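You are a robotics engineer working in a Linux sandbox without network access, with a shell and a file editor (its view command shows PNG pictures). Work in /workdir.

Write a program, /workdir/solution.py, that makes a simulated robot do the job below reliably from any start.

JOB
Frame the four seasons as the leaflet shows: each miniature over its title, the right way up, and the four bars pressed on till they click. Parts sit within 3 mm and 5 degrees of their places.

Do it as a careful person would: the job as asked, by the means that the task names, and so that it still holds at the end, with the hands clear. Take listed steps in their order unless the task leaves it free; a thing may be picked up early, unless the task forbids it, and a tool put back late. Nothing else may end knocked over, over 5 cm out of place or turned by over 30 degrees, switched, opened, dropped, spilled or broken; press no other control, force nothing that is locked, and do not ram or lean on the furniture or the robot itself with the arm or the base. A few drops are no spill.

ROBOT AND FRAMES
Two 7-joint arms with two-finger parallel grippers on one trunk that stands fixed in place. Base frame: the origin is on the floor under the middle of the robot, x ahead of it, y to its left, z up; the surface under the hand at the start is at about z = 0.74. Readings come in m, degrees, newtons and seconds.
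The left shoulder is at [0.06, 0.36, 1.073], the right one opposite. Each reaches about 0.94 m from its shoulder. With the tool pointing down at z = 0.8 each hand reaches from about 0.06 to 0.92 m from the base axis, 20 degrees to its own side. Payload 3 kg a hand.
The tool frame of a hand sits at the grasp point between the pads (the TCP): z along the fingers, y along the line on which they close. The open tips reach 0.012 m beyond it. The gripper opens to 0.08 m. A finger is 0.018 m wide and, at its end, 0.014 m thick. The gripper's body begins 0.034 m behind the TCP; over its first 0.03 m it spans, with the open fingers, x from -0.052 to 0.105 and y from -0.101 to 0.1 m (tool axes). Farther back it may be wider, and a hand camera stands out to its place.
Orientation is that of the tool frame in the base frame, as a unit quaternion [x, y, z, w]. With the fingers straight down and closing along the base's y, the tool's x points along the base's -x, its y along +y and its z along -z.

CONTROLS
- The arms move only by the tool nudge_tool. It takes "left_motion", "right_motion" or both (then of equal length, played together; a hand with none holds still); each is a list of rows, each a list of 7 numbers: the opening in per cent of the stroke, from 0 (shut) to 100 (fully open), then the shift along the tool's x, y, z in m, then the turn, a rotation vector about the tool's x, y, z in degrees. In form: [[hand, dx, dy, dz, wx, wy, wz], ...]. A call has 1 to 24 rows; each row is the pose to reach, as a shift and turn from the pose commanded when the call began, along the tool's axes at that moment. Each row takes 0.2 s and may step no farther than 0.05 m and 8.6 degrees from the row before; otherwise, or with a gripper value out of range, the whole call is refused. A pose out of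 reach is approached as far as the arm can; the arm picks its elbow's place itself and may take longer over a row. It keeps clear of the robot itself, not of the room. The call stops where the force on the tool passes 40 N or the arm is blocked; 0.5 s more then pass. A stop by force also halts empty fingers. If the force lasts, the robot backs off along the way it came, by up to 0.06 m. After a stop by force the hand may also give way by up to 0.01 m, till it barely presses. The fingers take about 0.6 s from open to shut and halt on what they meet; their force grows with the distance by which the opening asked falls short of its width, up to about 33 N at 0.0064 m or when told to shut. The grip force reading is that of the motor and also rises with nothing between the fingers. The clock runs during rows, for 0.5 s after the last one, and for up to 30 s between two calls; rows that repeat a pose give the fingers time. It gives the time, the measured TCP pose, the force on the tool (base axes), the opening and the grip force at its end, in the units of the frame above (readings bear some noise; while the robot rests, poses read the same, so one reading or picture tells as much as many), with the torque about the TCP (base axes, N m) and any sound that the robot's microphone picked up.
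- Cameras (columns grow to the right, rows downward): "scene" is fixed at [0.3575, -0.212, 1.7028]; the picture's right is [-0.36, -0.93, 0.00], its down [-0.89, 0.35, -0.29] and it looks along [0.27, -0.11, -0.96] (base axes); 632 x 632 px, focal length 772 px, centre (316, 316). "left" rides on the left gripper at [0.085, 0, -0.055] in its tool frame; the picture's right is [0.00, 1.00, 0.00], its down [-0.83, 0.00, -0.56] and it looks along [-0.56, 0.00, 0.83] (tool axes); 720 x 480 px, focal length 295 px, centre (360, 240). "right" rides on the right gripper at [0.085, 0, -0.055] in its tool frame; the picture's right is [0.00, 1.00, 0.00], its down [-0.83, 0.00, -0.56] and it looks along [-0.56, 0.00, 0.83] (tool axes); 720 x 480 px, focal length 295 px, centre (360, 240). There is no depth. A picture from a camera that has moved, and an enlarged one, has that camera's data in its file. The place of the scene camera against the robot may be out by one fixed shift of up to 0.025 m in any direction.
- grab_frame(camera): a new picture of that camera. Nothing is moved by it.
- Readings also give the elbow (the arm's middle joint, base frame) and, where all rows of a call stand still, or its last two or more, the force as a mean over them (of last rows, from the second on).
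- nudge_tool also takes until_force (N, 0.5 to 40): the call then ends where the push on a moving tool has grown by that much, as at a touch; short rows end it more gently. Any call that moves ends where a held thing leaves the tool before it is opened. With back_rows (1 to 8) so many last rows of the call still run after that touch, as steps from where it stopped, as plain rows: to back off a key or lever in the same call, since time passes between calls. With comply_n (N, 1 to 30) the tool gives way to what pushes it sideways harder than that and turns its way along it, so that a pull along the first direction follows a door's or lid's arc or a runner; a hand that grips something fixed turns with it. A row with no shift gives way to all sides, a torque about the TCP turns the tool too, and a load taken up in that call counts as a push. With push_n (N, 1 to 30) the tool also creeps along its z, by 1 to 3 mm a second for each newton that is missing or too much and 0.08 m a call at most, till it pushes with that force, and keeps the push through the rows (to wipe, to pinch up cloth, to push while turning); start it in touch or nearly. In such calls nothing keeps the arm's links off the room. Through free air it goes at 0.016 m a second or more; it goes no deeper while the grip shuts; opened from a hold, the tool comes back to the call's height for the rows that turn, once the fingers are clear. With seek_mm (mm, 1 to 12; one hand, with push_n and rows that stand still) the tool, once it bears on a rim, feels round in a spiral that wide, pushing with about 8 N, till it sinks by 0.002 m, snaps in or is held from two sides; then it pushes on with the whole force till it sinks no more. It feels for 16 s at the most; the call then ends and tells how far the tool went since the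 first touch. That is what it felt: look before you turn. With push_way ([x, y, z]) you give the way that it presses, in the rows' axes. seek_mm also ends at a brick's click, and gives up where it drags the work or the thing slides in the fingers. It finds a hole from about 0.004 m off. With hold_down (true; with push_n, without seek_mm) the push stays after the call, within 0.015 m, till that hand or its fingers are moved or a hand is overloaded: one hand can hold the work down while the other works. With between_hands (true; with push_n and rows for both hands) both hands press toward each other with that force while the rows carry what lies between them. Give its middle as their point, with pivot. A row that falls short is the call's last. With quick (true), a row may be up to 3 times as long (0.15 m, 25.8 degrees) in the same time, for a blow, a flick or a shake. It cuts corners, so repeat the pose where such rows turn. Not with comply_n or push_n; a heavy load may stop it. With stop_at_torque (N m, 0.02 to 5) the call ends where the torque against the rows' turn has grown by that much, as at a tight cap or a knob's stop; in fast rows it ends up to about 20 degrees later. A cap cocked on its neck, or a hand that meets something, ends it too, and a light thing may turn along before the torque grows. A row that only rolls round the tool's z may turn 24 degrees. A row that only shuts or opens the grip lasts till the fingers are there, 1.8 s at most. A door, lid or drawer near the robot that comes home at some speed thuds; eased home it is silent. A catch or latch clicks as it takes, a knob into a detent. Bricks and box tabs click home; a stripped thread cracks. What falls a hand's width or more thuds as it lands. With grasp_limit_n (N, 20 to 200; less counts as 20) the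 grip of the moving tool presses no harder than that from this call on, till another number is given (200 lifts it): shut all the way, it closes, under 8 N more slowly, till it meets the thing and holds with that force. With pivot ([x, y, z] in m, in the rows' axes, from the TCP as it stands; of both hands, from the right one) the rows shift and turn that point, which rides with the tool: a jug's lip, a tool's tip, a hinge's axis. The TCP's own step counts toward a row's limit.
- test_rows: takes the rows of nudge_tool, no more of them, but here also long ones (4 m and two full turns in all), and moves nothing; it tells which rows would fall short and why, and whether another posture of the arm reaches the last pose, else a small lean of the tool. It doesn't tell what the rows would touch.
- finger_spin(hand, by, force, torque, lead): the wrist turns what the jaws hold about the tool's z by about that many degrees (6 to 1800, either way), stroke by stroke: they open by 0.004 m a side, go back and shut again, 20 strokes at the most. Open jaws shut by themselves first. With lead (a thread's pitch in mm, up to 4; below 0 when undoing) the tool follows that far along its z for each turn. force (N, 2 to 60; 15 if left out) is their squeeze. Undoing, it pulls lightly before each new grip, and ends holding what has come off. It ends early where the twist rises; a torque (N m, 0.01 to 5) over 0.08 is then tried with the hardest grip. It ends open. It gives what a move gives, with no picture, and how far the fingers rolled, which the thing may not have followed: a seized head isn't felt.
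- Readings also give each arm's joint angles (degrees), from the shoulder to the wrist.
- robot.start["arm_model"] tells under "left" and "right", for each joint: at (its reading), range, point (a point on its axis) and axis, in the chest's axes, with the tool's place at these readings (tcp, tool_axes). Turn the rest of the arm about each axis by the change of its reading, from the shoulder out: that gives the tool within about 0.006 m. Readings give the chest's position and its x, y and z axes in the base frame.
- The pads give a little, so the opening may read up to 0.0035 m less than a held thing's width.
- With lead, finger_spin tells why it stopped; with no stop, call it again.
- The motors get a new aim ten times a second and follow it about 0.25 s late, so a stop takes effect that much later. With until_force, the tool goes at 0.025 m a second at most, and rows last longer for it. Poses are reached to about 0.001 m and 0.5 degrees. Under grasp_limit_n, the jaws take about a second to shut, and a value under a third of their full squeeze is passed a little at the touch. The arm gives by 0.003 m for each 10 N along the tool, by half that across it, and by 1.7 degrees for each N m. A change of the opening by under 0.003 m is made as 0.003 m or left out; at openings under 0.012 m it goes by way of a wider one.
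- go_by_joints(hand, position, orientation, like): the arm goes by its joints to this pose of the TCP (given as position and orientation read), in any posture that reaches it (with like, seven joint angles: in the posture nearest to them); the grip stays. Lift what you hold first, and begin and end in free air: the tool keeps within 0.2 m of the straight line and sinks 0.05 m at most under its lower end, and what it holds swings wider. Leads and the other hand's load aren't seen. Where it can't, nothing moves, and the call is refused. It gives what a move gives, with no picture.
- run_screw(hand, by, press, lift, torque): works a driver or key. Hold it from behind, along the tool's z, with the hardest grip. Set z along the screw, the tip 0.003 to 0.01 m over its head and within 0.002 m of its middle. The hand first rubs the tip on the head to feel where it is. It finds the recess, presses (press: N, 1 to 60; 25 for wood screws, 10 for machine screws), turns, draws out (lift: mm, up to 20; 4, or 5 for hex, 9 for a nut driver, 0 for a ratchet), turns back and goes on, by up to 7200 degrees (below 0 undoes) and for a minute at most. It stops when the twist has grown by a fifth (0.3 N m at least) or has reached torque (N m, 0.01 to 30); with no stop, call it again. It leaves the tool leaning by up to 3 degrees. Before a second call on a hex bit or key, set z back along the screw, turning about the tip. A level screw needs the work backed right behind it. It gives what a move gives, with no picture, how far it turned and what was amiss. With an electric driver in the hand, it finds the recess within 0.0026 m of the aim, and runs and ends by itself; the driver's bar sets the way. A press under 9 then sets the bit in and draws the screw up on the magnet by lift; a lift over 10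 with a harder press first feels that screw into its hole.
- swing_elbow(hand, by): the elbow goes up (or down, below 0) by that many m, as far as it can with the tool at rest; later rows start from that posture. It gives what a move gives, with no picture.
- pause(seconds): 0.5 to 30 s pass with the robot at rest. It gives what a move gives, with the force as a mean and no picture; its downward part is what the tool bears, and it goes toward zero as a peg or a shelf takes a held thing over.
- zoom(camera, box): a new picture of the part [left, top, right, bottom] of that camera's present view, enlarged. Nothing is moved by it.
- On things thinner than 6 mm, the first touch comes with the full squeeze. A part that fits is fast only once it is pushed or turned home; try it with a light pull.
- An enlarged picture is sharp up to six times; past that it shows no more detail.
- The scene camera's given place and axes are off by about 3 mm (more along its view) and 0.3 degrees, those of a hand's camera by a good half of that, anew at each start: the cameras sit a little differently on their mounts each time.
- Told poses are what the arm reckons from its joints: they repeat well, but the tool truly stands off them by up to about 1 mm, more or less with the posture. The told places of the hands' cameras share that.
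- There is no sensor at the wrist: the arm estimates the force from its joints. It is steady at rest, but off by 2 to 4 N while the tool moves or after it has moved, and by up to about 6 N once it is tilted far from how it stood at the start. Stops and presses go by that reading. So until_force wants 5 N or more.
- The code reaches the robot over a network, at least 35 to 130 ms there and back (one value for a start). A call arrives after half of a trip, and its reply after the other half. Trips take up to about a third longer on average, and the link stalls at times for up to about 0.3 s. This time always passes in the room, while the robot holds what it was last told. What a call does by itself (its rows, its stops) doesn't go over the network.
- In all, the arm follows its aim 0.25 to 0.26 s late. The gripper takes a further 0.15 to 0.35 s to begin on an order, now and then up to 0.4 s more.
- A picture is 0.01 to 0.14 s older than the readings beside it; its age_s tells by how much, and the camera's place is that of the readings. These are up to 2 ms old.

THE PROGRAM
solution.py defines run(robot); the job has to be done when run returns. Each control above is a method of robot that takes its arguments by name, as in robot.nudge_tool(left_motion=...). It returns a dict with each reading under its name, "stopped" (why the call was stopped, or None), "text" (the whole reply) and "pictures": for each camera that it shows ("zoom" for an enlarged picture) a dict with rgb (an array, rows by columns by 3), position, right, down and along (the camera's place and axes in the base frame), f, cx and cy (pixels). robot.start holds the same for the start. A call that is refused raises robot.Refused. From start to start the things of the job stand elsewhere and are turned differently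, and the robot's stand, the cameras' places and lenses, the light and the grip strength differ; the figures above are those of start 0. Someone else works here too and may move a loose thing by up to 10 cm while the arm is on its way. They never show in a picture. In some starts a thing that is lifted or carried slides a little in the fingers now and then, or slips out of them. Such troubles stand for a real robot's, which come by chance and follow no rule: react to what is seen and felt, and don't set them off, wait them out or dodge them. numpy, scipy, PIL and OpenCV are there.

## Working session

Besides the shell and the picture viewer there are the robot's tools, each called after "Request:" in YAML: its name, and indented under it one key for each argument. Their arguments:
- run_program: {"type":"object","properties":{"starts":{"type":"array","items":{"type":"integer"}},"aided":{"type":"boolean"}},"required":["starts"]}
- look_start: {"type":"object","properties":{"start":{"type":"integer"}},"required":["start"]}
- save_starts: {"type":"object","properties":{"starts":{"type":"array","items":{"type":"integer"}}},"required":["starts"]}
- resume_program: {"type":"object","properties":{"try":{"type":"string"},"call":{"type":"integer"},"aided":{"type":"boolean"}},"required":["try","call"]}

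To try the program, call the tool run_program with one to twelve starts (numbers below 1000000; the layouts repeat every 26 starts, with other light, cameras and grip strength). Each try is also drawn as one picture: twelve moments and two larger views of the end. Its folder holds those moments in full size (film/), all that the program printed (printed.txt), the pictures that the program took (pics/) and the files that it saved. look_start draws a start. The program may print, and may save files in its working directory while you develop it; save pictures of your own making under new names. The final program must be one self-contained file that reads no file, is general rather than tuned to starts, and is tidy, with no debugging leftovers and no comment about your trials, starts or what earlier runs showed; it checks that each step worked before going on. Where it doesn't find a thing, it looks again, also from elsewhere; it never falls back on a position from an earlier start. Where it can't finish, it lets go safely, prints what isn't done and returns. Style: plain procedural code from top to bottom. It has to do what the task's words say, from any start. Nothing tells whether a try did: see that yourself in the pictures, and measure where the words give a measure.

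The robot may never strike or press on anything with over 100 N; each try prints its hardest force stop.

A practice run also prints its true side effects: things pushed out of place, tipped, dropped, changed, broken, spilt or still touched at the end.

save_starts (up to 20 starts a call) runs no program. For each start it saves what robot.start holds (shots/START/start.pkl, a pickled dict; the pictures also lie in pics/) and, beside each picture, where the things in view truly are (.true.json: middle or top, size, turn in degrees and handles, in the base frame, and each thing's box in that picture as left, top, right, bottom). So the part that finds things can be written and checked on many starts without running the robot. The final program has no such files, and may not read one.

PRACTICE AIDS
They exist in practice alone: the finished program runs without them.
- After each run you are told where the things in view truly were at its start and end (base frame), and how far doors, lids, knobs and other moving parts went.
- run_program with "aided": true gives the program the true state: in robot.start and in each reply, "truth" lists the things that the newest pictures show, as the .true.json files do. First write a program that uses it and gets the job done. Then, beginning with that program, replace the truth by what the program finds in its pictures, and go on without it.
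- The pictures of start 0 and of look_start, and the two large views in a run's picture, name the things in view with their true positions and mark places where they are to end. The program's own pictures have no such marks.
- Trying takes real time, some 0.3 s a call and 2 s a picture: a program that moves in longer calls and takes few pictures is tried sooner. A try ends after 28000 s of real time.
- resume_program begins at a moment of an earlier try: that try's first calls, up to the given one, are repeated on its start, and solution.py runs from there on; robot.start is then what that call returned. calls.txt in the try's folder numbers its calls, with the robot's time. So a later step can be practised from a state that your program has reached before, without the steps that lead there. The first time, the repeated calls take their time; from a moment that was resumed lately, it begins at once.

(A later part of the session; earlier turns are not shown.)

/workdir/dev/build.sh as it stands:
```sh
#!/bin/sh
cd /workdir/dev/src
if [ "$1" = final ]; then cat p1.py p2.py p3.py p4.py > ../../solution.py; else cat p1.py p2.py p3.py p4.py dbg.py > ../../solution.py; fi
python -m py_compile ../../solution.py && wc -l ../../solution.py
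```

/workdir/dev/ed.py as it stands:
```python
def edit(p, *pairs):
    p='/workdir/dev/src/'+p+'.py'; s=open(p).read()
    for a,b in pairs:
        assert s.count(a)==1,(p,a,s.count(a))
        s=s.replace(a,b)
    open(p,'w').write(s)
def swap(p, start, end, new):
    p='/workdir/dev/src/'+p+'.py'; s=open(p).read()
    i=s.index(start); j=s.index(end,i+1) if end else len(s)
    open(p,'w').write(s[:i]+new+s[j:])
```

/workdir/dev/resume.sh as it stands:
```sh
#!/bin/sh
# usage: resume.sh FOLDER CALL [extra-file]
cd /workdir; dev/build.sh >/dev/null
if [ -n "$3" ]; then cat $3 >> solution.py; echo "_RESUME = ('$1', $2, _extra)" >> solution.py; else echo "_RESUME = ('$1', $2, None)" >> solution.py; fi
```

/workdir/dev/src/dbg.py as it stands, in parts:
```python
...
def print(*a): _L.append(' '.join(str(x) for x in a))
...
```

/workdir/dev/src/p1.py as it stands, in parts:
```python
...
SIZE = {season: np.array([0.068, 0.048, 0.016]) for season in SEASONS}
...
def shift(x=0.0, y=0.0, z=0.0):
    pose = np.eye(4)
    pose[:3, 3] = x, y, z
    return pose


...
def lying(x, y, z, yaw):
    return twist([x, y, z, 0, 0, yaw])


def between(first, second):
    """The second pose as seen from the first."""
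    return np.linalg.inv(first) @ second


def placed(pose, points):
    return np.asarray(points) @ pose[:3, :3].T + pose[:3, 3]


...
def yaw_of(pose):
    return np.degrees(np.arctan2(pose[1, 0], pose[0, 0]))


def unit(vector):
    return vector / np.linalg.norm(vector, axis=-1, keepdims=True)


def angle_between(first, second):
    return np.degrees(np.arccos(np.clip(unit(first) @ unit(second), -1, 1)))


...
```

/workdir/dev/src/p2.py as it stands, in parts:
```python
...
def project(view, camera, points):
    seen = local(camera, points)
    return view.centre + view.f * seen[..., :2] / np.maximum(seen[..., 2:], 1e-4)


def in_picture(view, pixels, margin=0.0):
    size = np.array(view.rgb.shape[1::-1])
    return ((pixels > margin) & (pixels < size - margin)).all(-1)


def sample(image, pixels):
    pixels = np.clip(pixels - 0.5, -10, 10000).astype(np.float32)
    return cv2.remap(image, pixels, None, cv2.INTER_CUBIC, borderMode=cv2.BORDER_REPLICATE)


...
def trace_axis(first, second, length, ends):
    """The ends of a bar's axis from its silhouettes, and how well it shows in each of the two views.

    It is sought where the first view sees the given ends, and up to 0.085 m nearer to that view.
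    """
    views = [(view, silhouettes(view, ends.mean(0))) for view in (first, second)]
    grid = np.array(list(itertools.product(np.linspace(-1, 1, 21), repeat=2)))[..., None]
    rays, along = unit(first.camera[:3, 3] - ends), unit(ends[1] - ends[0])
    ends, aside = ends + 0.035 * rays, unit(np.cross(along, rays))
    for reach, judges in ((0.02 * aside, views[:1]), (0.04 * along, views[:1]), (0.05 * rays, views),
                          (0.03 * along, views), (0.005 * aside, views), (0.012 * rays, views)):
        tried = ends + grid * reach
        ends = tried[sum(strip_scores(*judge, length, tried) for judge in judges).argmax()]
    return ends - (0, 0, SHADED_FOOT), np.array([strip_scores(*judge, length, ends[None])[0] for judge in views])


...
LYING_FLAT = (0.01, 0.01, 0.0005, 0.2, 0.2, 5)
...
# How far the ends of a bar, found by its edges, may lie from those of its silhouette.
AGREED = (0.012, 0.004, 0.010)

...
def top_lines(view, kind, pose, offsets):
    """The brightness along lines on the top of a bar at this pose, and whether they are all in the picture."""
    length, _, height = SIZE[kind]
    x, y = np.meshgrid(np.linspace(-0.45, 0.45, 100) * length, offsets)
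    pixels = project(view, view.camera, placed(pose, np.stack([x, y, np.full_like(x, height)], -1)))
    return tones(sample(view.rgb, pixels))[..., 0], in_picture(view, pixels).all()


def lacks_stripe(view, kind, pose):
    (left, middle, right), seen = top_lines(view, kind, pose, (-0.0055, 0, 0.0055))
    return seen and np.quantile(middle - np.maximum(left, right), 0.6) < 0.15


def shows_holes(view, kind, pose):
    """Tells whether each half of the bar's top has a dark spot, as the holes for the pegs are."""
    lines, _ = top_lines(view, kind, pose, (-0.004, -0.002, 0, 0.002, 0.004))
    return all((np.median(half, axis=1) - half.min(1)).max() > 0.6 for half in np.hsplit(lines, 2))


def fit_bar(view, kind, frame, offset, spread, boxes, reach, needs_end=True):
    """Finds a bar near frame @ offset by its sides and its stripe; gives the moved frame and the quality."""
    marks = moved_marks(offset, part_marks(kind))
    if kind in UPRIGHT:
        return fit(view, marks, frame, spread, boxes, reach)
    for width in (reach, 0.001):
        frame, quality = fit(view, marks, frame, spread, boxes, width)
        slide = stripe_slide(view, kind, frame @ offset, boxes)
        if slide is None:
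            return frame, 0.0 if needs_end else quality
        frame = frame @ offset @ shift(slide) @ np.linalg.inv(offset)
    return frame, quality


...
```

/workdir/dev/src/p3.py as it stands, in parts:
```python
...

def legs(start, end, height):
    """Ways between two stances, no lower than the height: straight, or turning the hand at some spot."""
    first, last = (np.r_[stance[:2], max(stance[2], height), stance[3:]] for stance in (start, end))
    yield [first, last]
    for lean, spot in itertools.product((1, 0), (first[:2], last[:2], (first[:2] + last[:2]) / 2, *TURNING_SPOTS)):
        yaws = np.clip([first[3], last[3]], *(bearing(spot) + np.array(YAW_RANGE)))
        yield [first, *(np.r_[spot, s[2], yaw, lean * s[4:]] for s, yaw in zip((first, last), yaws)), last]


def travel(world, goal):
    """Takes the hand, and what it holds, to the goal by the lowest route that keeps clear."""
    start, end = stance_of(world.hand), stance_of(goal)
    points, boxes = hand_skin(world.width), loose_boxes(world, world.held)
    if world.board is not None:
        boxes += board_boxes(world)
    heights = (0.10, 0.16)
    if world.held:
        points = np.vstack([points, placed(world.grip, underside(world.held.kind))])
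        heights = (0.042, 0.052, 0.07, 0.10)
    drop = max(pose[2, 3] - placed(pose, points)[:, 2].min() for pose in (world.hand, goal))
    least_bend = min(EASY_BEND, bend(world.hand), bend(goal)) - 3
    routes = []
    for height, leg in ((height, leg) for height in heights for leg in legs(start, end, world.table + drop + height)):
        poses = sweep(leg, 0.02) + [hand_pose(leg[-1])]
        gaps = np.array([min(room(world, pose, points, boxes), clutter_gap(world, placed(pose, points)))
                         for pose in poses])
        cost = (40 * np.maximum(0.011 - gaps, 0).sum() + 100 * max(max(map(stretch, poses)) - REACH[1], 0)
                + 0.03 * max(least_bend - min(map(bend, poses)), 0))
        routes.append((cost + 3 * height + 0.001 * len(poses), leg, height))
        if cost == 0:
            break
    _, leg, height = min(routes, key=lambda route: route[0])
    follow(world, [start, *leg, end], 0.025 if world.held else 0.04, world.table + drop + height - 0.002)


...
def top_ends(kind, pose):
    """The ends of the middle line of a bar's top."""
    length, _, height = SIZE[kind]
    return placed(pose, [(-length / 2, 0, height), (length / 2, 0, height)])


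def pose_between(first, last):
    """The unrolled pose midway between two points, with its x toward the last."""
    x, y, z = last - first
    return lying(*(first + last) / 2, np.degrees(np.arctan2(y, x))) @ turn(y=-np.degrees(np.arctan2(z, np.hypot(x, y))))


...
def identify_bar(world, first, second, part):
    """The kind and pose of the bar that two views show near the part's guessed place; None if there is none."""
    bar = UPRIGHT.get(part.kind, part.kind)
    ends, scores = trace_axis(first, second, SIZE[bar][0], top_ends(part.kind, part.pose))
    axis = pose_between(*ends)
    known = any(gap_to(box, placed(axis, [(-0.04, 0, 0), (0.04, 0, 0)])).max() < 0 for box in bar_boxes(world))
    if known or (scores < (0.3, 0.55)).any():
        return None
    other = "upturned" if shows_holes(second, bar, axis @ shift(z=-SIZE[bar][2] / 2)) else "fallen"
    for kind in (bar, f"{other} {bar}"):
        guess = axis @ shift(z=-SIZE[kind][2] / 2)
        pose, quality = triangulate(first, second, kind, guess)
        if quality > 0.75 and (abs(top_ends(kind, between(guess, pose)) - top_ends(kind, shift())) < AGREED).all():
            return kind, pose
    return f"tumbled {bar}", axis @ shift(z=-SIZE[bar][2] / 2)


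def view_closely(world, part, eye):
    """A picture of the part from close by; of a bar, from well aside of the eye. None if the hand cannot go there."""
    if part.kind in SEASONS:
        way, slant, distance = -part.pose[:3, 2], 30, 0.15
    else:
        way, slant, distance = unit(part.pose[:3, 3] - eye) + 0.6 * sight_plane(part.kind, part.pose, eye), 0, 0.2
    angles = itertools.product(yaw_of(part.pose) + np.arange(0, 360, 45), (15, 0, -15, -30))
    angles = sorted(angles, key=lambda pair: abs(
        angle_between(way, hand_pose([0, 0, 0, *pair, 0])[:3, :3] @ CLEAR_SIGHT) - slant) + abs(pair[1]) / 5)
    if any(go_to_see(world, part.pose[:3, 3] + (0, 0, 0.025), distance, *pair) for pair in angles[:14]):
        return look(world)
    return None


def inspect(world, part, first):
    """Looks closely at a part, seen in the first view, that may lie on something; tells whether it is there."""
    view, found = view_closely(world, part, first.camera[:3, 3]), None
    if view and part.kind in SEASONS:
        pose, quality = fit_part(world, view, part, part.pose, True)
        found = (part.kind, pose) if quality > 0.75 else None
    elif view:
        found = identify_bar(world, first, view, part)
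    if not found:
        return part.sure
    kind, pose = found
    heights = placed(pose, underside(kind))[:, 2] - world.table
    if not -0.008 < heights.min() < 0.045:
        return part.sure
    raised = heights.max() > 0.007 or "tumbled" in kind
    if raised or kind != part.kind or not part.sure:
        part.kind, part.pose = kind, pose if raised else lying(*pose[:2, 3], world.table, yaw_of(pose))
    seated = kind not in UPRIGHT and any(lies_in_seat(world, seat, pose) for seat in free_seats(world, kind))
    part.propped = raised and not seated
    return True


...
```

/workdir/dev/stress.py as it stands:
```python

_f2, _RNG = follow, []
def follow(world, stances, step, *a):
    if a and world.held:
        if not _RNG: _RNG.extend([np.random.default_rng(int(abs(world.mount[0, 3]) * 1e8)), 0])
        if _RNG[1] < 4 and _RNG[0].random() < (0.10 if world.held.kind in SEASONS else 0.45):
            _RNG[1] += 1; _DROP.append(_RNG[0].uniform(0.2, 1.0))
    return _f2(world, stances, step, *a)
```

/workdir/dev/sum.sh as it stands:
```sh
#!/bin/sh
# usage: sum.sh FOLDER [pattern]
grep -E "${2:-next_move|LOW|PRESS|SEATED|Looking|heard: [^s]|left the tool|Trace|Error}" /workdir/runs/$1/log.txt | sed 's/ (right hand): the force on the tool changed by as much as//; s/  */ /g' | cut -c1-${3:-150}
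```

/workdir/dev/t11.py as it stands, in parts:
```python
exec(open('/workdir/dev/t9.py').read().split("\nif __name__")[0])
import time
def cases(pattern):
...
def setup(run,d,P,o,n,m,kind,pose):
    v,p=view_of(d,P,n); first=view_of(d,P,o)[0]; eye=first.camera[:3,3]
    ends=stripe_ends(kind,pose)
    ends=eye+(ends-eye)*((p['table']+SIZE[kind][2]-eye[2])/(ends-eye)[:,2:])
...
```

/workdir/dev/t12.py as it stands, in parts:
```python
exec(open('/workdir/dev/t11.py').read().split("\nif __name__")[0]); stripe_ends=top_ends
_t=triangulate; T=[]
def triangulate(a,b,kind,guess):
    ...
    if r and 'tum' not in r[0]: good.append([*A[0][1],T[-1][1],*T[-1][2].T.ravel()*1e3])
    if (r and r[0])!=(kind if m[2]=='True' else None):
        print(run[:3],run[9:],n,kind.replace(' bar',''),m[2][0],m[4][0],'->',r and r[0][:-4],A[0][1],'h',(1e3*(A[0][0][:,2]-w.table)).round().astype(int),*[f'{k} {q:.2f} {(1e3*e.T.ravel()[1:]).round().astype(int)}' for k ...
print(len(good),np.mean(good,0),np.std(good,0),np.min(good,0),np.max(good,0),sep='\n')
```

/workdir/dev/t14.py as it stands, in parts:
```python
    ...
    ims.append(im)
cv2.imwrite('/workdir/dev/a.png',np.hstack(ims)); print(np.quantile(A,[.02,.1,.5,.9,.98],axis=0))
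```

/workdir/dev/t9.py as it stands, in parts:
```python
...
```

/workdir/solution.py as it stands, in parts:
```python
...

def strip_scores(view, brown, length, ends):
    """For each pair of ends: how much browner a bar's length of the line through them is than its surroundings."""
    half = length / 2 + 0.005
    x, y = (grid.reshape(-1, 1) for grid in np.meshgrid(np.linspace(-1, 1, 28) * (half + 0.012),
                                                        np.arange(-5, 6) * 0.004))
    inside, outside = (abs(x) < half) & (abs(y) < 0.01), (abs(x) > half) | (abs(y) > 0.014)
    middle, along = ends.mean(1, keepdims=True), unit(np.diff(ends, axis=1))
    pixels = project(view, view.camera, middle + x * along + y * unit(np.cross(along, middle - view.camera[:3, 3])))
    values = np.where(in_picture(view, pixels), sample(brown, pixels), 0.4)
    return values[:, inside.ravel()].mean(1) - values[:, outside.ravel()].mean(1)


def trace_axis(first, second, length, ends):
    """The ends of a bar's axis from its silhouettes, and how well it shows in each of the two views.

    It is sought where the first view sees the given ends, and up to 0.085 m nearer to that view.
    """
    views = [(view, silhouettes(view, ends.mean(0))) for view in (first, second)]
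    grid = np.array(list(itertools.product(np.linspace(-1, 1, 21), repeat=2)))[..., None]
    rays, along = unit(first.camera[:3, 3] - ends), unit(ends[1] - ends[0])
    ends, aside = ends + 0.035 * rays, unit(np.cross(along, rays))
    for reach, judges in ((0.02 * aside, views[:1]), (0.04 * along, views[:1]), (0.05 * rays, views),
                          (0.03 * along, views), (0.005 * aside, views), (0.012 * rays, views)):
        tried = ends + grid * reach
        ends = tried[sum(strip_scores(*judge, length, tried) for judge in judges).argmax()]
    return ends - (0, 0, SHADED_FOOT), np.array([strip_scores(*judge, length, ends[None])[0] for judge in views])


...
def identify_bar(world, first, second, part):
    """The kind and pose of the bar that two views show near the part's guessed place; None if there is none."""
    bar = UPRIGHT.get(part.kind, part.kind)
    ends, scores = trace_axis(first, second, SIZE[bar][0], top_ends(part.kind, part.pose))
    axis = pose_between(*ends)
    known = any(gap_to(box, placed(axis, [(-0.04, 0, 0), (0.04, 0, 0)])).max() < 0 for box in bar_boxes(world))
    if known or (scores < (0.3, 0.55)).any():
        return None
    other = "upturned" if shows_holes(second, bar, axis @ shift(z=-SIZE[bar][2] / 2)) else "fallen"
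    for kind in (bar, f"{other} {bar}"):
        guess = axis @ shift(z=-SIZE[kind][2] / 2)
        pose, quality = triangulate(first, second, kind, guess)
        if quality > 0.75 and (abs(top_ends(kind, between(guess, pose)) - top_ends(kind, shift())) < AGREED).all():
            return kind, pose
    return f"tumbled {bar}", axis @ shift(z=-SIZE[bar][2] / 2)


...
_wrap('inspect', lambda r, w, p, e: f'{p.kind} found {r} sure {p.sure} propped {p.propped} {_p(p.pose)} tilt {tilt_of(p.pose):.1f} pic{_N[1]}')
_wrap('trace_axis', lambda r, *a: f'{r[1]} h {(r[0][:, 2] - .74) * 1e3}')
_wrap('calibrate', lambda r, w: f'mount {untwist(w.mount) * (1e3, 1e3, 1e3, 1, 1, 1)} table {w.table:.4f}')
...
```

```bash
cd /workdir; cat > dev/t13.py <<'E'
exec(open('/workdir/dev/t11.py').read().split("\nif __name__")[0]); stripe_ends=top_ends
def strip(v,img,axis,L):
    eye=v.camera[:3,3]; across=unit(np.cross(axis[:3,0],axis[:3,3]-eye))
    x,y=np.meshgrid(np.arange(-.14,.14,.0004),np.arange(-.024,.024,.0004)); pts=axis[:3,3]+x[...,None]*axis[:3,0]+y[...,None]*across
    im=sample(img,project(v,v.camera,pts)); im=(im if im.ndim==3 else np.dstack([im*255]*3)).clip(0,255).astype('u1')[...,::-1].copy()
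    for s in (-1,1): cv2.circle(im,(int(350+s*L/2/.0004),60),2,(0,255,0),-1)
    return im
rows=[]
for a in sys.argv[1:]:
    r,s,n=a.split(','); c=[c for c in cases(f'{r}_start{s}') if c[4]==int(n)][0]; w,first,v,part=setup(*c); L=SIZE[part.kind][0]
    axis=pose_between(*trace_axis(first,v,L,top_ends(part.kind,part.pose))[0])
    im=np.hstack([strip(x,x.rgb,axis,L) for x in (first,v)]); cv2.putText(im,a,(2,12),0,.45,(0,255,255),1); rows.append(im)
cv2.imwrite('/workdir/dev/a.png',np.vstack(rows))
E
python dev/t13.py 038,39,107 038,39,113 040,51,84 040,51,98 042,63,26 043,63,4 038,35,64 038,35,68 039,35,2 040,45,97
```

```text
(no output)
```

View /workdir/dev/a.png

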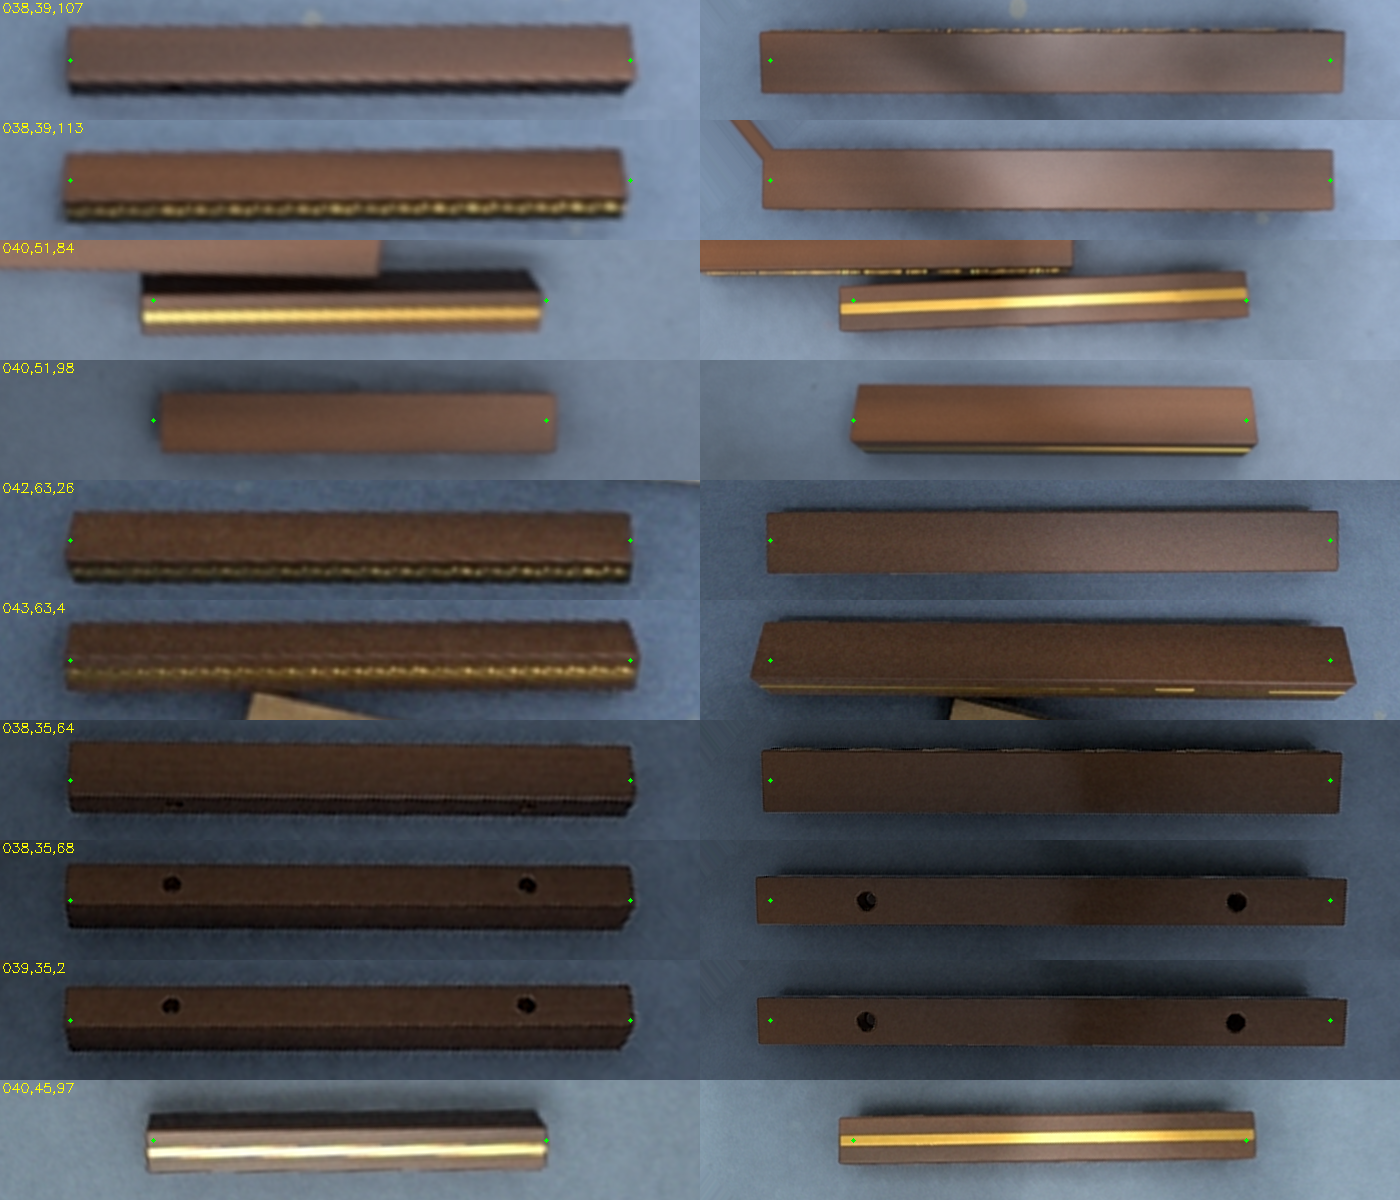

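```bash
cd /workdir; cat > /tmp/e.py <<'E'
exec(open('/workdir/dev/ed.py').read())
edit('p3',('''        pose, quality = triangulate(first, second, kind, guess)
        if quality > 0.75 and (abs(top_ends(kind, between(guess, pose)) - top_ends(kind, shift())) < AGREED).all():
            return kind, pose
''','''        flat = fit_bar(second, kind, lying(*guess[:2, 3], world.table, yaw_of(guess)), np.eye(4), LYING_FLAT, [], 0.004)
        for pose, quality in (flat, triangulate(first, second, kind, guess)):
            if quality > 0.7 and (abs(top_ends(kind, between(guess, pose)) - top_ends(kind, shift())) < AGREED).all():
                return kind, pose
'''))
edit('p2',('AGREED = (0.012, 0.004, 0.010)','AGREED = (0.025, 0.005, 0.008)'))
E
python /tmp/e.py; dev/build.sh; sed -i "s/^    if r and 'tum' not in r\[0\]: good.*/    if r and 'tum' not in r[0]: good.append(1)/; s/^print(len(good).*/print(len(good))/; s/    if (r and r\[0\])!=(kind if m\[2\]=='True' else None):/    hi=r and placed(r[1],underside(r[0]))[:,2].max()-w.table>.007\n    if (r and r[0])!=(kind if m[2]=='True' else None) or r and hi!=(pose[2,3]-w.table>.002):/; s/'->',r and r\[0\]\[:-4\]/'->',r and r[0][:-4],hi/" dev/t12.py; time python dev/t12.py '0[34]*' | grep -v "^044 66\|^044 72\|F F -> [lsf]"
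```

```text
1966 ../../solution.py
034 5 19 fallen long T T -> fallen long False [0.84 0.79] h [13 12] fal 0.86 [ 1  2 -2 -3  2]
035 5 22 fallen long T T -> fallen long False [0.61 0.55] h [14  7] fal 0.47 [-5  1  0 -6 10]
036 40 19 fallen long T T -> None None [0.11 0.75] h [28 37]
038 35 68 fallen long T F -> upturned long False [0.92 0.86] h [13 13] upt 0.56 [ 0 -1 -1  0  1]
038 35 71 fallen long T T -> upturned long False [0.88 0.77] h [12  8] upt 0.62 [-6  1  0  3  6]
038 35 74 fallen long T F -> upturned long False [0.91 0.77] h [11 11] upt 0.99 [-4  0  0  3  3]
038 39 113 long T F -> fallen long False [0.84 0.88] h [16 11] fal 0.89 [-2 -1 -1 -6 -4]
040 40 116 fallen short T F -> tumbled short False [0.92 0.88] h [14  8] sho 0.42 [ -3   6   6 -26 -10] fal 0.78 [-7  0  0 -7  8]
040 45 24 upturned short T F -> short False [0.84 0.85] h [13  8] sho 0.99 [-5  1  0 -2  4]
040 45 97 short T F -> fallen short False [0.85 0.82] h [12  9] sho 0.70 [-3  1 -1  0  3] fal 0.75 [-1 -1 -3 -3  0]
041 63 61 long F F -> tumbled long False [0.89 0.81] h [12 11] lon 0.58 [1 2 3 9 6]
041 63 63 long F F -> tumbled long False [0.89 0.77] h [10 10] lon 0.47 [-3  2  2  3  5] fal 0.45 [-2 -3 -3 -2 -2]
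042 63 2 long T T -> tumbled long False [0.87 0.83] h [11 12] lon 0.56 [ 1  2  4 10  7] fal 0.43 [  0  -4  -3  -8 -10]
042 63 26 long T F -> fallen long False [0.88 0.92] h [12 14] fal 0.99 [ 1  1  1 -4 -4]
043 63 2 long T T -> tumbled long False [0.9  0.82] h [11 12] lon 0.47 [0 0 1 0 2]
043 63 4 fallen long T F -> tumbled long False [0.84 0.81] h [11  7]
044 64 103 short F F -> tumbled short True [0.69 0.78] h [14 63] fal 0.52 [ 5  0  2  1 -9]
044 64 104 fallen short F F -> tumbled short True [0.69 0.79] h [26 53]
044 64 106 short F F -> tumbled short True [0.66 0.77] h [23 56] fal 0.53 [ 4  0  2 -4 -1]
044 64 107 fallen short F F -> tumbled short True [0.66 0.79] h [ 6 72]
044 64 110 fallen short T T -> tumbled short True [0.79 0.76] h [ 9 78]
044 65 34 fallen long F F -> tumbled long False [0.49 0.83] h [ 1 -2] lon 0.56 [1 0 0 2 5]
044 67 73 fallen long T T -> tumbled long True [0.85 0.85] h [34 42]
144
real	4m7.624s
user	4m8.404s
sys	0m0.769s
```

```bash
cd /workdir; cat > /tmp/e.py <<'E'
exec(open('/workdir/dev/ed.py').read())
swap('p2','def lacks_stripe','def fit_bar','''def lacks_stripe(view, kind, pose):
    """Tells whether no bright line runs within 0.004 m of the middle of the bar's top."""
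    lines, seen = top_lines(view, kind, pose, np.arange(-9, 10) * 0.001)
    ridges = lines[5:-5] - np.maximum(lines[:-10], lines[10:])
    return seen.mean() > 0.5 and np.quantile(ridges.max(0)[seen], 0.6) < 0.15


def shows_holes(view, kind, pose):
    """Tells whether each half of the bar's top has a dark spot, as the holes for the pegs are."""
    lines, _ = top_lines(view, kind, pose, (-0.004, -0.002, 0, 0.002, 0.004))
    return all((np.median(half, axis=1) - half.min(1)).max() > 0.6 for half in np.hsplit(lines, 2))


''')
edit('p2',('and whether they are all in the picture.','and where they are all in the picture.'),
('in_picture(view, pixels).all()','in_picture(view, pixels).all(0)'),
('''                          (0.03 * along, views), (0.005 * aside, views), (0.012 * rays, views)):''',
'''                          *[(0.03 * along, views), (0.005 * aside, views), (0.015 * rays, views)] * 3):'''))
swap('p3','''    other = "upturned" if shows_holes''','def view_closely','''    upright, kind = axis @ shift(z=-SIZE[bar][2] / 2), bar
    if lacks_stripe(second, bar, upright):
        kind = f"upturned {bar}" if shows_holes(second, bar, upright) else f"fallen {bar}"
    guess = axis @ shift(z=-SIZE[kind][2] / 2)
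    flat = fit_bar(second, kind, lying(*guess[:2, 3], world.table, yaw_of(guess)), np.eye(4), LYING_FLAT, [], 0.004)
    for pose, quality in (flat, triangulate(first, second, kind, guess)):
        if quality > 0.65 and (abs(top_ends(kind, between(guess, pose)) - top_ends(kind, shift())) < AGREED).all():
            return kind, pose
    return f"tumbled {bar}", upright


''')
edit('p3',('if not -0.008 < heights.min() < 0.045:','if not -0.010 < heights.min() < 0.045:'))
E
python /tmp/e.py; dev/build.sh; time python dev/t12.py '0[34]*' | grep -v "F F -> [lsf]\|^038 35"
```

```text
1969 ../../solution.py
034 5 19 fallen long T T -> fallen long False [0.84 0.79] h [14 10] fal 0.86 [ 0  2 -2 -4  4]
035 5 22 fallen long T T -> fallen long False [0.61 0.55] h [13  8] fal 0.61 [-5  1 -1 -5  9]
036 40 19 fallen long T T -> None None [0.18 0.73] h [21 49]
038 39 113 long T F -> fallen long False [0.85 0.88] h [14  9] fal 0.90 [-1 -1 -1 -5 -2]
040 40 116 fallen short T F -> tumbled short True [0.93 0.88] h [14  8] fal 0.83 [-7  0  0 -8 10]
040 45 24 upturned short T F -> short False [0.84 0.85] h [13  8] sho 0.99 [-5  1  0 -2  4]
041 63 61 long F F -> tumbled long False [0.89 0.81] h [12 10]
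041 63 63 long F F -> tumbled long False [0.89 0.77] h [10 10] fal 0.47 [-3 -3 -3 -4 -4]
042 63 2 long T T -> tumbled long False [0.87 0.83] h [12 11] fal 0.43 [  1  -4  -4  -9 -10]
042 63 26 long T F -> fallen long False [0.89 0.93] h [11 13] fal 0.99 [ 1  0  0 -2 -3]
043 63 2 long T T -> tumbled long False [0.9  0.82] h [10 11] lon 0.47 [0 1 1 1 2]
043 63 4 fallen long T F -> tumbled long False [0.84 0.82] h [12  8]
044 64 103 short F F -> tumbled short True [0.69 0.78] h [14 63] fal 0.52 [ 3  1  1  1 -9]
044 64 104 fallen short F F -> tumbled short True [0.69 0.79] h [26 53]
044 64 106 short F F -> tumbled short True [0.67 0.77] h [22 56] fal 0.52 [ 4  1  1  0 -9]
044 64 107 fallen short F F -> tumbled short True [0.66 0.79] h [ 3 76] fal 0.42 [ 4 -1  2 -1 -1]
044 64 110 fallen short T T -> tumbled short True [0.79 0.76] h [ 9 78]
044 65 34 fallen long F F -> tumbled long False [0.52 0.82] h [ 0 -6] lon 0.57 [ 1  0  0  3 11]
044 65 36 fallen long F F -> tumbled long True [0.46 0.61] h [56  7]
044 66 65 fallen long F F -> tumbled long True [0.86 0.72] h [40 36] fal 0.64 [ 1 -1  0 -1  3]
044 66 74 long T T -> tumbled long True [0.63 0.73] h [24 31] fal 0.42 [-1 -2 -4  2  9]
044 66 77 fallen long F F -> tumbled long True [0.67 0.71] h [28 16]
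044 66 80 fallen long F F -> tumbled long True [0.65 0.72] h [28 18] lon 0.65 [ -9  -2 -10 -18  -2]
044 66 83 long T T -> tumbled long True [0.65 0.72] h [18 27] lon 0.77 [ 13   8   0  -5 -21]
044 66 85 fallen long F F -> tumbled long True [0.65 0.67] h [25 20] lon 0.64 [ 13  -8  -5   0 -23]
044 66 90 upturned long F F -> tumbled long True [0.63 0.69] h [23 21]
044 66 93 fallen long T T -> tumbled long True [0.6  0.64] h [36  6] fal 0.49 [-2  1  1 13 -3]
044 66 98 fallen long T T -> tumbled long True [0.62 0.72] h [27 18] lon 0.42 [-20   5  -5  -3  12]
044 67 73 fallen long T T -> tumbled long True [0.85 0.85] h [34 42]
044 72 57 fallen long F F -> tumbled long True [0.85 0.83] h [27 25]
044 72 65 fallen long T T -> tumbled long True [0.86 0.8 ] h [23 28]
044 72 70 fallen long F F -> tumbled long True [0.68 0.7 ] h [29 27]
044 72 74 fallen long F F -> tumbled long True [0.75 0.56] h [23 31]
044 72 84 fallen long F F -> tumbled long True [0.86 0.74] h [24 27]
044 72 93 fallen long F F -> tumbled long True [0.87 0.83] h [29 24]
044 72 112 fallen long F F -> tumbled long True [0.87 0.71] h [28 25] fal 0.46 [2 1 2 2 5]
144
real	3m21.461s
user	3m20.923s
sys	0m2.199s
```

```bash
cd /workdir; python - <<'E'
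exec(open('/workdir/dev/ed.py').read())
edit('p2',('''*[(0.03 * along, views), (0.005 * aside, views), (0.015 * rays, views)] * 3):''','''(0.03 * along, views), (0.005 * aside, views), (0.012 * rays, views)):'''))
E
cat > dev/t14.py <<'E'
exec(open('/workdir/dev/t11.py').read().split("\nif __name__")[0]); stripe_ends=top_ends
ims=[]
for a in sys.argv[1:]:
    r,s,n=a.split(','); c=[c for c in cases(f'{r}_start{s}') if c[4]==int(n)][0]; w,first,v,part=setup(*c); L=SIZE[part.kind][0]
    ends,q=trace_axis(first,v,L,top_ends(part.kind,part.pose)); ends=placed(pose_between(*ends),[(-L/2,0,0),(L/2,0,0)])
    ns=[unit(np.cross(*ends-x.camera[:3,3])) for x in (first,v)]; print(a,q,round(angle_between(*ns)))
    for x in (first,v):
        im=x.rgb[...,::-1].astype('u1').copy(); p=project(x,x.camera,ends).astype(int); cv2.line(im,tuple(map(int,p[0])),tuple(map(int,p[1])),(0,255,0),1)
        c0=np.clip(p.mean(0).astype(int)-(190,150),0,np.array(im.shape[1::-1])-(380,300)); im=im[c0[1]:c0[1]+300,c0[0]:c0[0]+380].copy(); cv2.putText(im,a,(2,12),0,.45,(0,255,255),1); ims.append(im)
cv2.imwrite('/workdir/dev/a.png',np.vstack([np.hstack(ims[k:k+4]) for k in range(0,len(ims),4)]))
E
python dev/t14.py 044,65,34 044,65,36 044,64,104 044,64,107 044,66,83 044,66,93
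```

```text
044,65,34 [0.49 0.83] 39
044,65,36 [0.49 0.43] 47
044,64,104 [0.69 0.79] 41
044,64,107 [0.66 0.79] 41
044,66,83 [0.65 0.72] 30
044,66,93 [0.6  0.64] 20
```

View /workdir/dev/a.png

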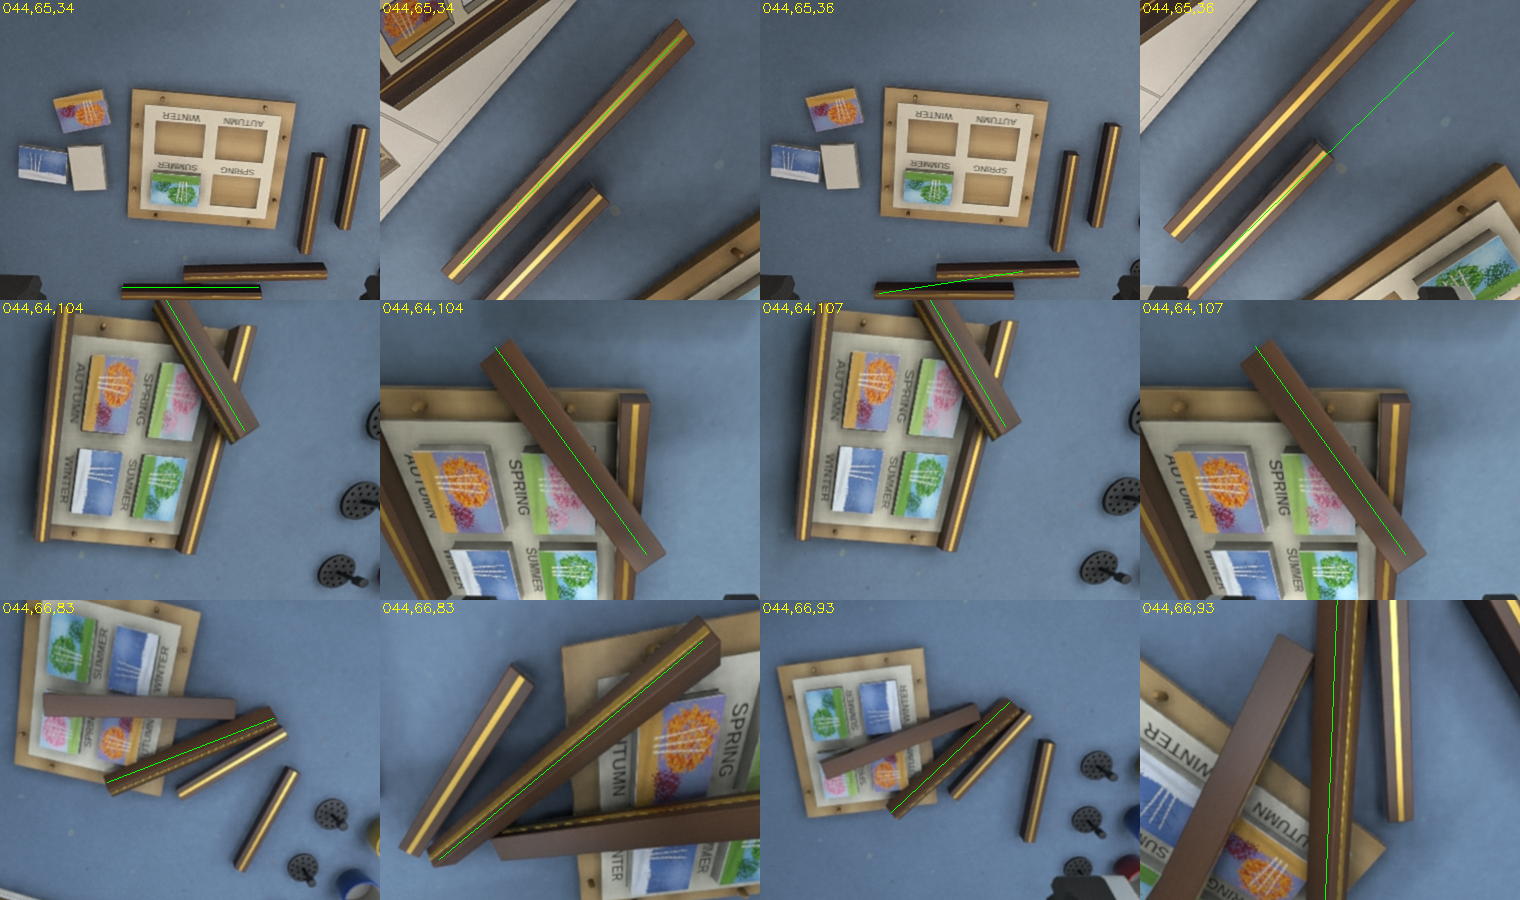

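```bash
cd /workdir; python - <<'E'
exec(open('/workdir/dev/ed.py').read())
edit('p2',('''        tried = ends + grid * reach
''','''        tried = ends + grid * reach
        tried = tried.mean(1, keepdims=True) + unit(np.diff(tried, axis=1)) * [[-length / 2], [length / 2]]
'''),
('''def strip_scores(view, brown, length, ends):
    """For each pair of ends: how much browner a bar's length of the line through them is than its surroundings."""
''','''def strip_scores(view, brown, length, ends):
    """For each pair of ends: how much browner the strip of a bar between them is than its surroundings."""
'''),
('''and how well it shows in each of the two views.''','''and how well it shows in the two views.'''),
('''np.array([strip_scores(*judge, length, ends[None])[0] for judge in views])''','''np.mean([strip_scores(*judge, length, ends[None]) for judge in views])'''))
edit('p3',('ends, scores = trace_axis','ends, score = trace_axis'),('if known or (scores < (0.3, 0.55)).any():','if known or score < 0.55:'))
edit('dbg',("f'{r[1]} h {","f'{r[1]:.2f} h {"))
E
for s in 64 66 69 72; do echo == $s; grep -E "DROP|Looking|^@.*survey" runs/044_start$s/log.txt | cut -c1-70 | grep -A2 DROP | grep -v "^--\|dropped" | tr '\n' ' '; done; dev/resume.sh 044_start66 0; grep -c . solution.py
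```

```text
== 64
DROP summer (0.612,-0.134,0.7854,5) 0.0 @93 survey DROP fallen short bar (0.545,0.016,0.8052,34) 0.0 @436 survey DROP fallen short bar (0.513,-0.085,0.9084,90) 0.0 @458 survey DROP fallen short bar (0.500,-0.111,0.8638,105) 0.0 @526 survey == 66
DROP long bar (0.719,-0.163,0.7837,-129) 0.0 @236 survey DROP fallen long bar (0.577,-0.180,0.8685,89) 0.0 @259 survey DROP long bar (0.615,-0.138,0.8101,177) 0.0 @305 survey DROP fallen long bar (0.803,-0.105,0.8149,131) 0.0 @443 survey == 69
DROP long bar (0.545,-0.289,0.7862,-6) 0.0 @159 survey DROP long bar (0.548,-0.344,0.7821,-5) 0.0 @214 survey DROP fallen long bar (0.482,-0.186,0.9045,93) 0.0 @305 survey DROP long bar (0.707,-0.223,0.7835,-59) 0.0 @350 survey == 72
DROP long bar (0.576,-0.198,0.7841,-86) 0.0 @234 survey DROP long bar (0.724,-0.371,0.7590,-4) 0.0 @261 survey DROP long bar (0.629,-0.290,0.7828,-39) 0.0 @310 survey DROP long bar (0.687,-0.363,0.7876,-16) 0.0 @389 survey 1609
```

```bash
cd /workdir; python - <<'E'
exec(open('/workdir/dev/ed.py').read())
edit('p3',('''def legs(start, end, height):
    """Ways between two stances, no lower than the height: straight, or turning the hand at some spot."""
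    first, last = (np.r_[stance[:2], max(stance[2], height), stance[3:]] for stance in (start, end))
''','''def legs(start, end, low, high):
    """Ways between two stances, within two heights: straight, or turning the hand at some spot."""
    first, last = (np.r_[stance[:2], np.clip(stance[2], low, high), stance[3:]] for stance in (start, end))
'''),
('''    heights = (0.10, 0.16)
''','''    heights, rise = (0.10, 0.16), np.inf
'''),
('''        heights = (0.042, 0.052, 0.07, 0.10)
    drop = max(pose[2, 3] - placed(pose, points)[:, 2].min() for pose in (world.hand, goal))
''','''        heights, rise = (0.042, 0.052, 0.07, 0.10), 0.02
    floor = world.table + max(pose[2, 3] - placed(pose, points)[:, 2].min() for pose in (world.hand, goal))
'''),
('''    for height, leg in ((height, leg) for height in heights for leg in legs(start, end, world.table + drop + height)):
''','''    for height, leg in ((h, leg) for h in heights for leg in legs(start, end, floor + h, floor + h + rise)):
'''),
('''world.table + drop + height - 0.002)''','''floor + height - 0.002)'''))
E
dev/resume.sh 044_start66 305
```

```text
(no output)
```

Request:
resume_program:
  try: "044_start66"
  call: 305

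```text
start 66: the program ran to its end; ended at 1359 s after 337 calls; force stops 0; side effects: none; picture: runs/046_start66/film.png
truly, at the start (base frame, m): frame backboard middle [0.621, -0.228, 0.752], turned -173.0 degrees; autumn miniature middle [0.67, -0.466, 0.748], turned 64.0 degrees; winter miniature middle [0.795, -0.474, 0.748], turned 10.0 degrees; spring miniature middle [0.799, -0.372, 0.748], turned -105.0 degrees; summer miniature middle [0.905, -0.451, 0.748], turned 65.0 degrees; long frame bar middle [0.817, -0.198, 0.752], turned -86.0 degrees; short frame bar middle [0.639, -0.055, 0.752], turned -118.0 degrees; long frame bar middle [0.88, -0.239, 0.752], turned -84.0 degrees; short frame bar middle [0.703, 0.027, 0.752], turned -94.0 degrees; rinsing grid middle [0.665, 0.112, 0.767], turned 90.0 degrees; yellow rinsing cup middle [0.665, 0.195, 0.762], turned 90.0 degrees
truly, at the end (base frame, m): frame backboard middle [0.621, -0.228, 0.752], turned -173.0 degrees; autumn miniature middle [0.659, -0.189, 0.762], turned -173.0 degrees; winter miniature middle [0.574, -0.201, 0.762], turned -173.0 degrees; spring miniature middle [0.669, -0.261, 0.762], turned -173.0 degrees; summer miniature middle [0.584, -0.272, 0.762], turned -172.0 degrees; long frame bar middle [0.61, -0.141, 0.766], turned 7.0 degrees; short frame bar middle [0.519, -0.241, 0.766], turned -173.0 degrees; long frame bar middle [0.632, -0.315, 0.766], turned -172.0 degrees; short frame bar middle [0.723, -0.214, 0.766], turned -173.0 degrees; yellow rinsing cup middle [0.665, 0.195, 0.762], turned 90.0 degrees

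END filled [0, 1, 2, 3, 5, 4, 7, 6] elbow [0.045, 50.1, 11.0] cpu 65
```

```bash
cd /workdir; dev/sum.sh 046_start66 "inspect|trace|next_move|Looking|^pick|^!" 150 | head -30; dev/resume.sh 044_start72 310
```

```text
trace_axis [0.2s] 0.68 h [22.82 32.64]
inspect [1.1s] tumbled long bar found True sure False propped True (0.644,-0.109,0.7557,-42) tilt 2.5 pic2
trace_axis [0.2s] 0.73 h [68.58 9.19]
inspect [1.0s] fallen long bar found True sure False propped True (0.615,-0.176,0.7713,107) tilt 16.2 pic3
next_move [0.5s] seat 5 fallen long bar [0. 0. 0.] place (0.803,-0.164,0.7404,107)
pick [0.3s] fallen long bar w=0.0234 stance [ 0.61 -0.17 0.81 107.05 15.71 0.17] grip [ 0. -0.07 -0.09 0. 0.01 0.25]
trace_axis [0.1s] 0.92 h [9.64 9.35]
inspect [1.0s] fallen long bar found True sure False propped False (0.802,-0.163,0.7404,107) tilt 0.0 pic8
trace_axis [0.1s] 0.77 h [28.17 36.81]
inspect [0.9s] fallen long bar found True sure False propped True (0.650,-0.103,0.7639,135) tilt 0.1 pic9
trace_axis [0.2s] 0.69 h [ 6.79 20.95]
inspect [1.1s] tumbled short bar found True sure False propped True (0.636,-0.055,0.7419,154) tilt 5.2 pic10
next_move [0.5s] seat 5 fallen long bar [0. 0. 0.] place (0.476,-0.014,0.7404,135)
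pick [0.2s] fallen long bar w=0.0232 stance [ 0.65 -0.1 0.8 135.39 0.05 0.17] grip [ 0.01 -0.06 -0.53 0. -0.14 0.13]
trace_axis [0.1s] 0.92 h [12.4 8.93]
inspect [0.9s] fallen long bar found True sure False propped False (0.476,-0.014,0.7404,135) tilt 0.0 pic15
trace_axis [0.1s] 0.91 h [9.09 6.97]
inspect [0.9s] fallen long bar found True sure False propped False (0.803,-0.163,0.7404,107) tilt 0.0 pic16
next_move [0.0s] seat 5 fallen long bar [0. 0. 0.] place None
pick [0.2s] fallen long bar w=0.0232 stance [ 0.8 -0.17 0.78 107. -0.58 -0.24] grip [-0.01 0.06 0.23 -0. 0.12 0.08]
trace_axis [0.1s] 0.92 h [10.67 8.82]
inspect [0.8s] fallen long bar found True sure False propped False (0.475,-0.014,0.7404,135) tilt 0.0 pic24
next_move [0.0s] seat 5 long bar [0. 0. 0.] place None
pick [0.3s] long bar w=0.0172 stance [ 0.5 -0.4 0.78 -0.1 -0.08 -0.12] grip [-0.61 -0.04 -0.43 -0.13 0.4 -0.28]
trace_axis [0.1s] 0.92 h [12.87 9.48]
inspect [0.9s] tumbled long bar found True sure False propped True (0.475,-0.014,0.7392,135) tilt 0.9 pic34
next_move [0.4s] seat 4 tumbled long bar [0. 0. 0.] place (0.478,-0.014,0.7404,135)
pick [0.1s] tumbled long bar w=0.0232 stance [ 0.47 -0.01 0.77 135.41 0.87 0. ] grip [0. 0. 0. 0. 0. 0.]
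trace_axis [0.1s] 0.92 h [11.59 8.8 ]
inspect [0.9s] fallen long bar found True sure False propped False (0.477,-0.018,0.7404,136) tilt 0.0 pic36
```

Request:
resume_program:
  try: "044_start72"
  call: 310

```text
start 72: the program ran to its end; ended at 987 s after 171 calls; force stops 0; side effects: none; picture: runs/047_start72/film.png
truly, at the start (base frame, m): frame backboard middle [0.603, -0.19, 0.752], turned -87.0 degrees; autumn miniature middle [0.553, -0.408, 0.748], turned 155.0 degrees; winter miniature middle [0.65, -0.408, 0.748], turned -115.0 degrees; spring miniature middle [0.741, -0.424, 0.748], turned -104.0 degrees; summer miniature middle [0.817, -0.427, 0.748], turned 97.0 degrees; long frame bar middle [0.762, -0.213, 0.752], turned -85.0 degrees; short frame bar middle [0.638, -0.047, 0.752], turned -88.0 degrees; long frame bar middle [0.829, -0.203, 0.752], turned -94.0 degrees; short frame bar middle [0.652, 0.014, 0.752], turned -92.0 degrees; rinsing grid middle [0.615, 0.112, 0.767], turned 90.0 degrees; yellow rinsing cup middle [0.615, 0.195, 0.762], turned 90.0 degrees; rinsing grid middle [0.703, 0.112, 0.767], turned 90.0 degrees; blue rinsing cup middle [0.703, 0.195, 0.762], turned 90.0 degrees; rinsing grid middle [0.791, 0.112, 0.767], turned 90.0 degrees; red rinsing cup middle [0.791, 0.195, 0.762], turned 90.0 degrees; black thumb nut middle [0.82, 0.265, 0.748], turned 90.0 degrees
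truly, at the end (base frame, m): frame backboard middle [0.603, -0.19, 0.752], turned -87.0 degrees; autumn miniature middle [0.568, -0.149, 0.762], turned -87.0 degrees; winter miniature middle [0.572, -0.234, 0.762], turned -87.0 degrees; spring miniature middle [0.639, -0.145, 0.762], turned -87.0 degrees; summer miniature middle [0.644, -0.23, 0.762], turned -87.0 degrees; long frame bar middle [0.515, -0.194, 0.766], turned -87.0 degrees; short frame bar middle [0.598, -0.087, 0.766], turned -87.0 degrees; long frame bar middle [0.69, -0.186, 0.766], turned 93.0 degrees; short frame bar middle [0.607, -0.293, 0.766], turned -87.0 degrees; yellow rinsing cup middle [0.615, 0.195, 0.762], turned 90.0 degrees; brush washer base middle [0.675, 0.35, 0.758], turned -90.0 degrees; red ringed brush middle [0.67, 0.483, 0.761], turned -90.0 degrees; yellow ringed brush middle [0.67, 0.514, 0.761], turned -90.0 degrees

END filled [0, 1, 2, 3, 5, 4, 6, 7] elbow [0.083, 66.9, 3.0] cpu 47
```

```bash
cd /workdir; cp -r dev/src dev/src_v047; dev/build.sh; cat dev/stress.py >> solution.py
```

```text
1970 ../../solution.py
```

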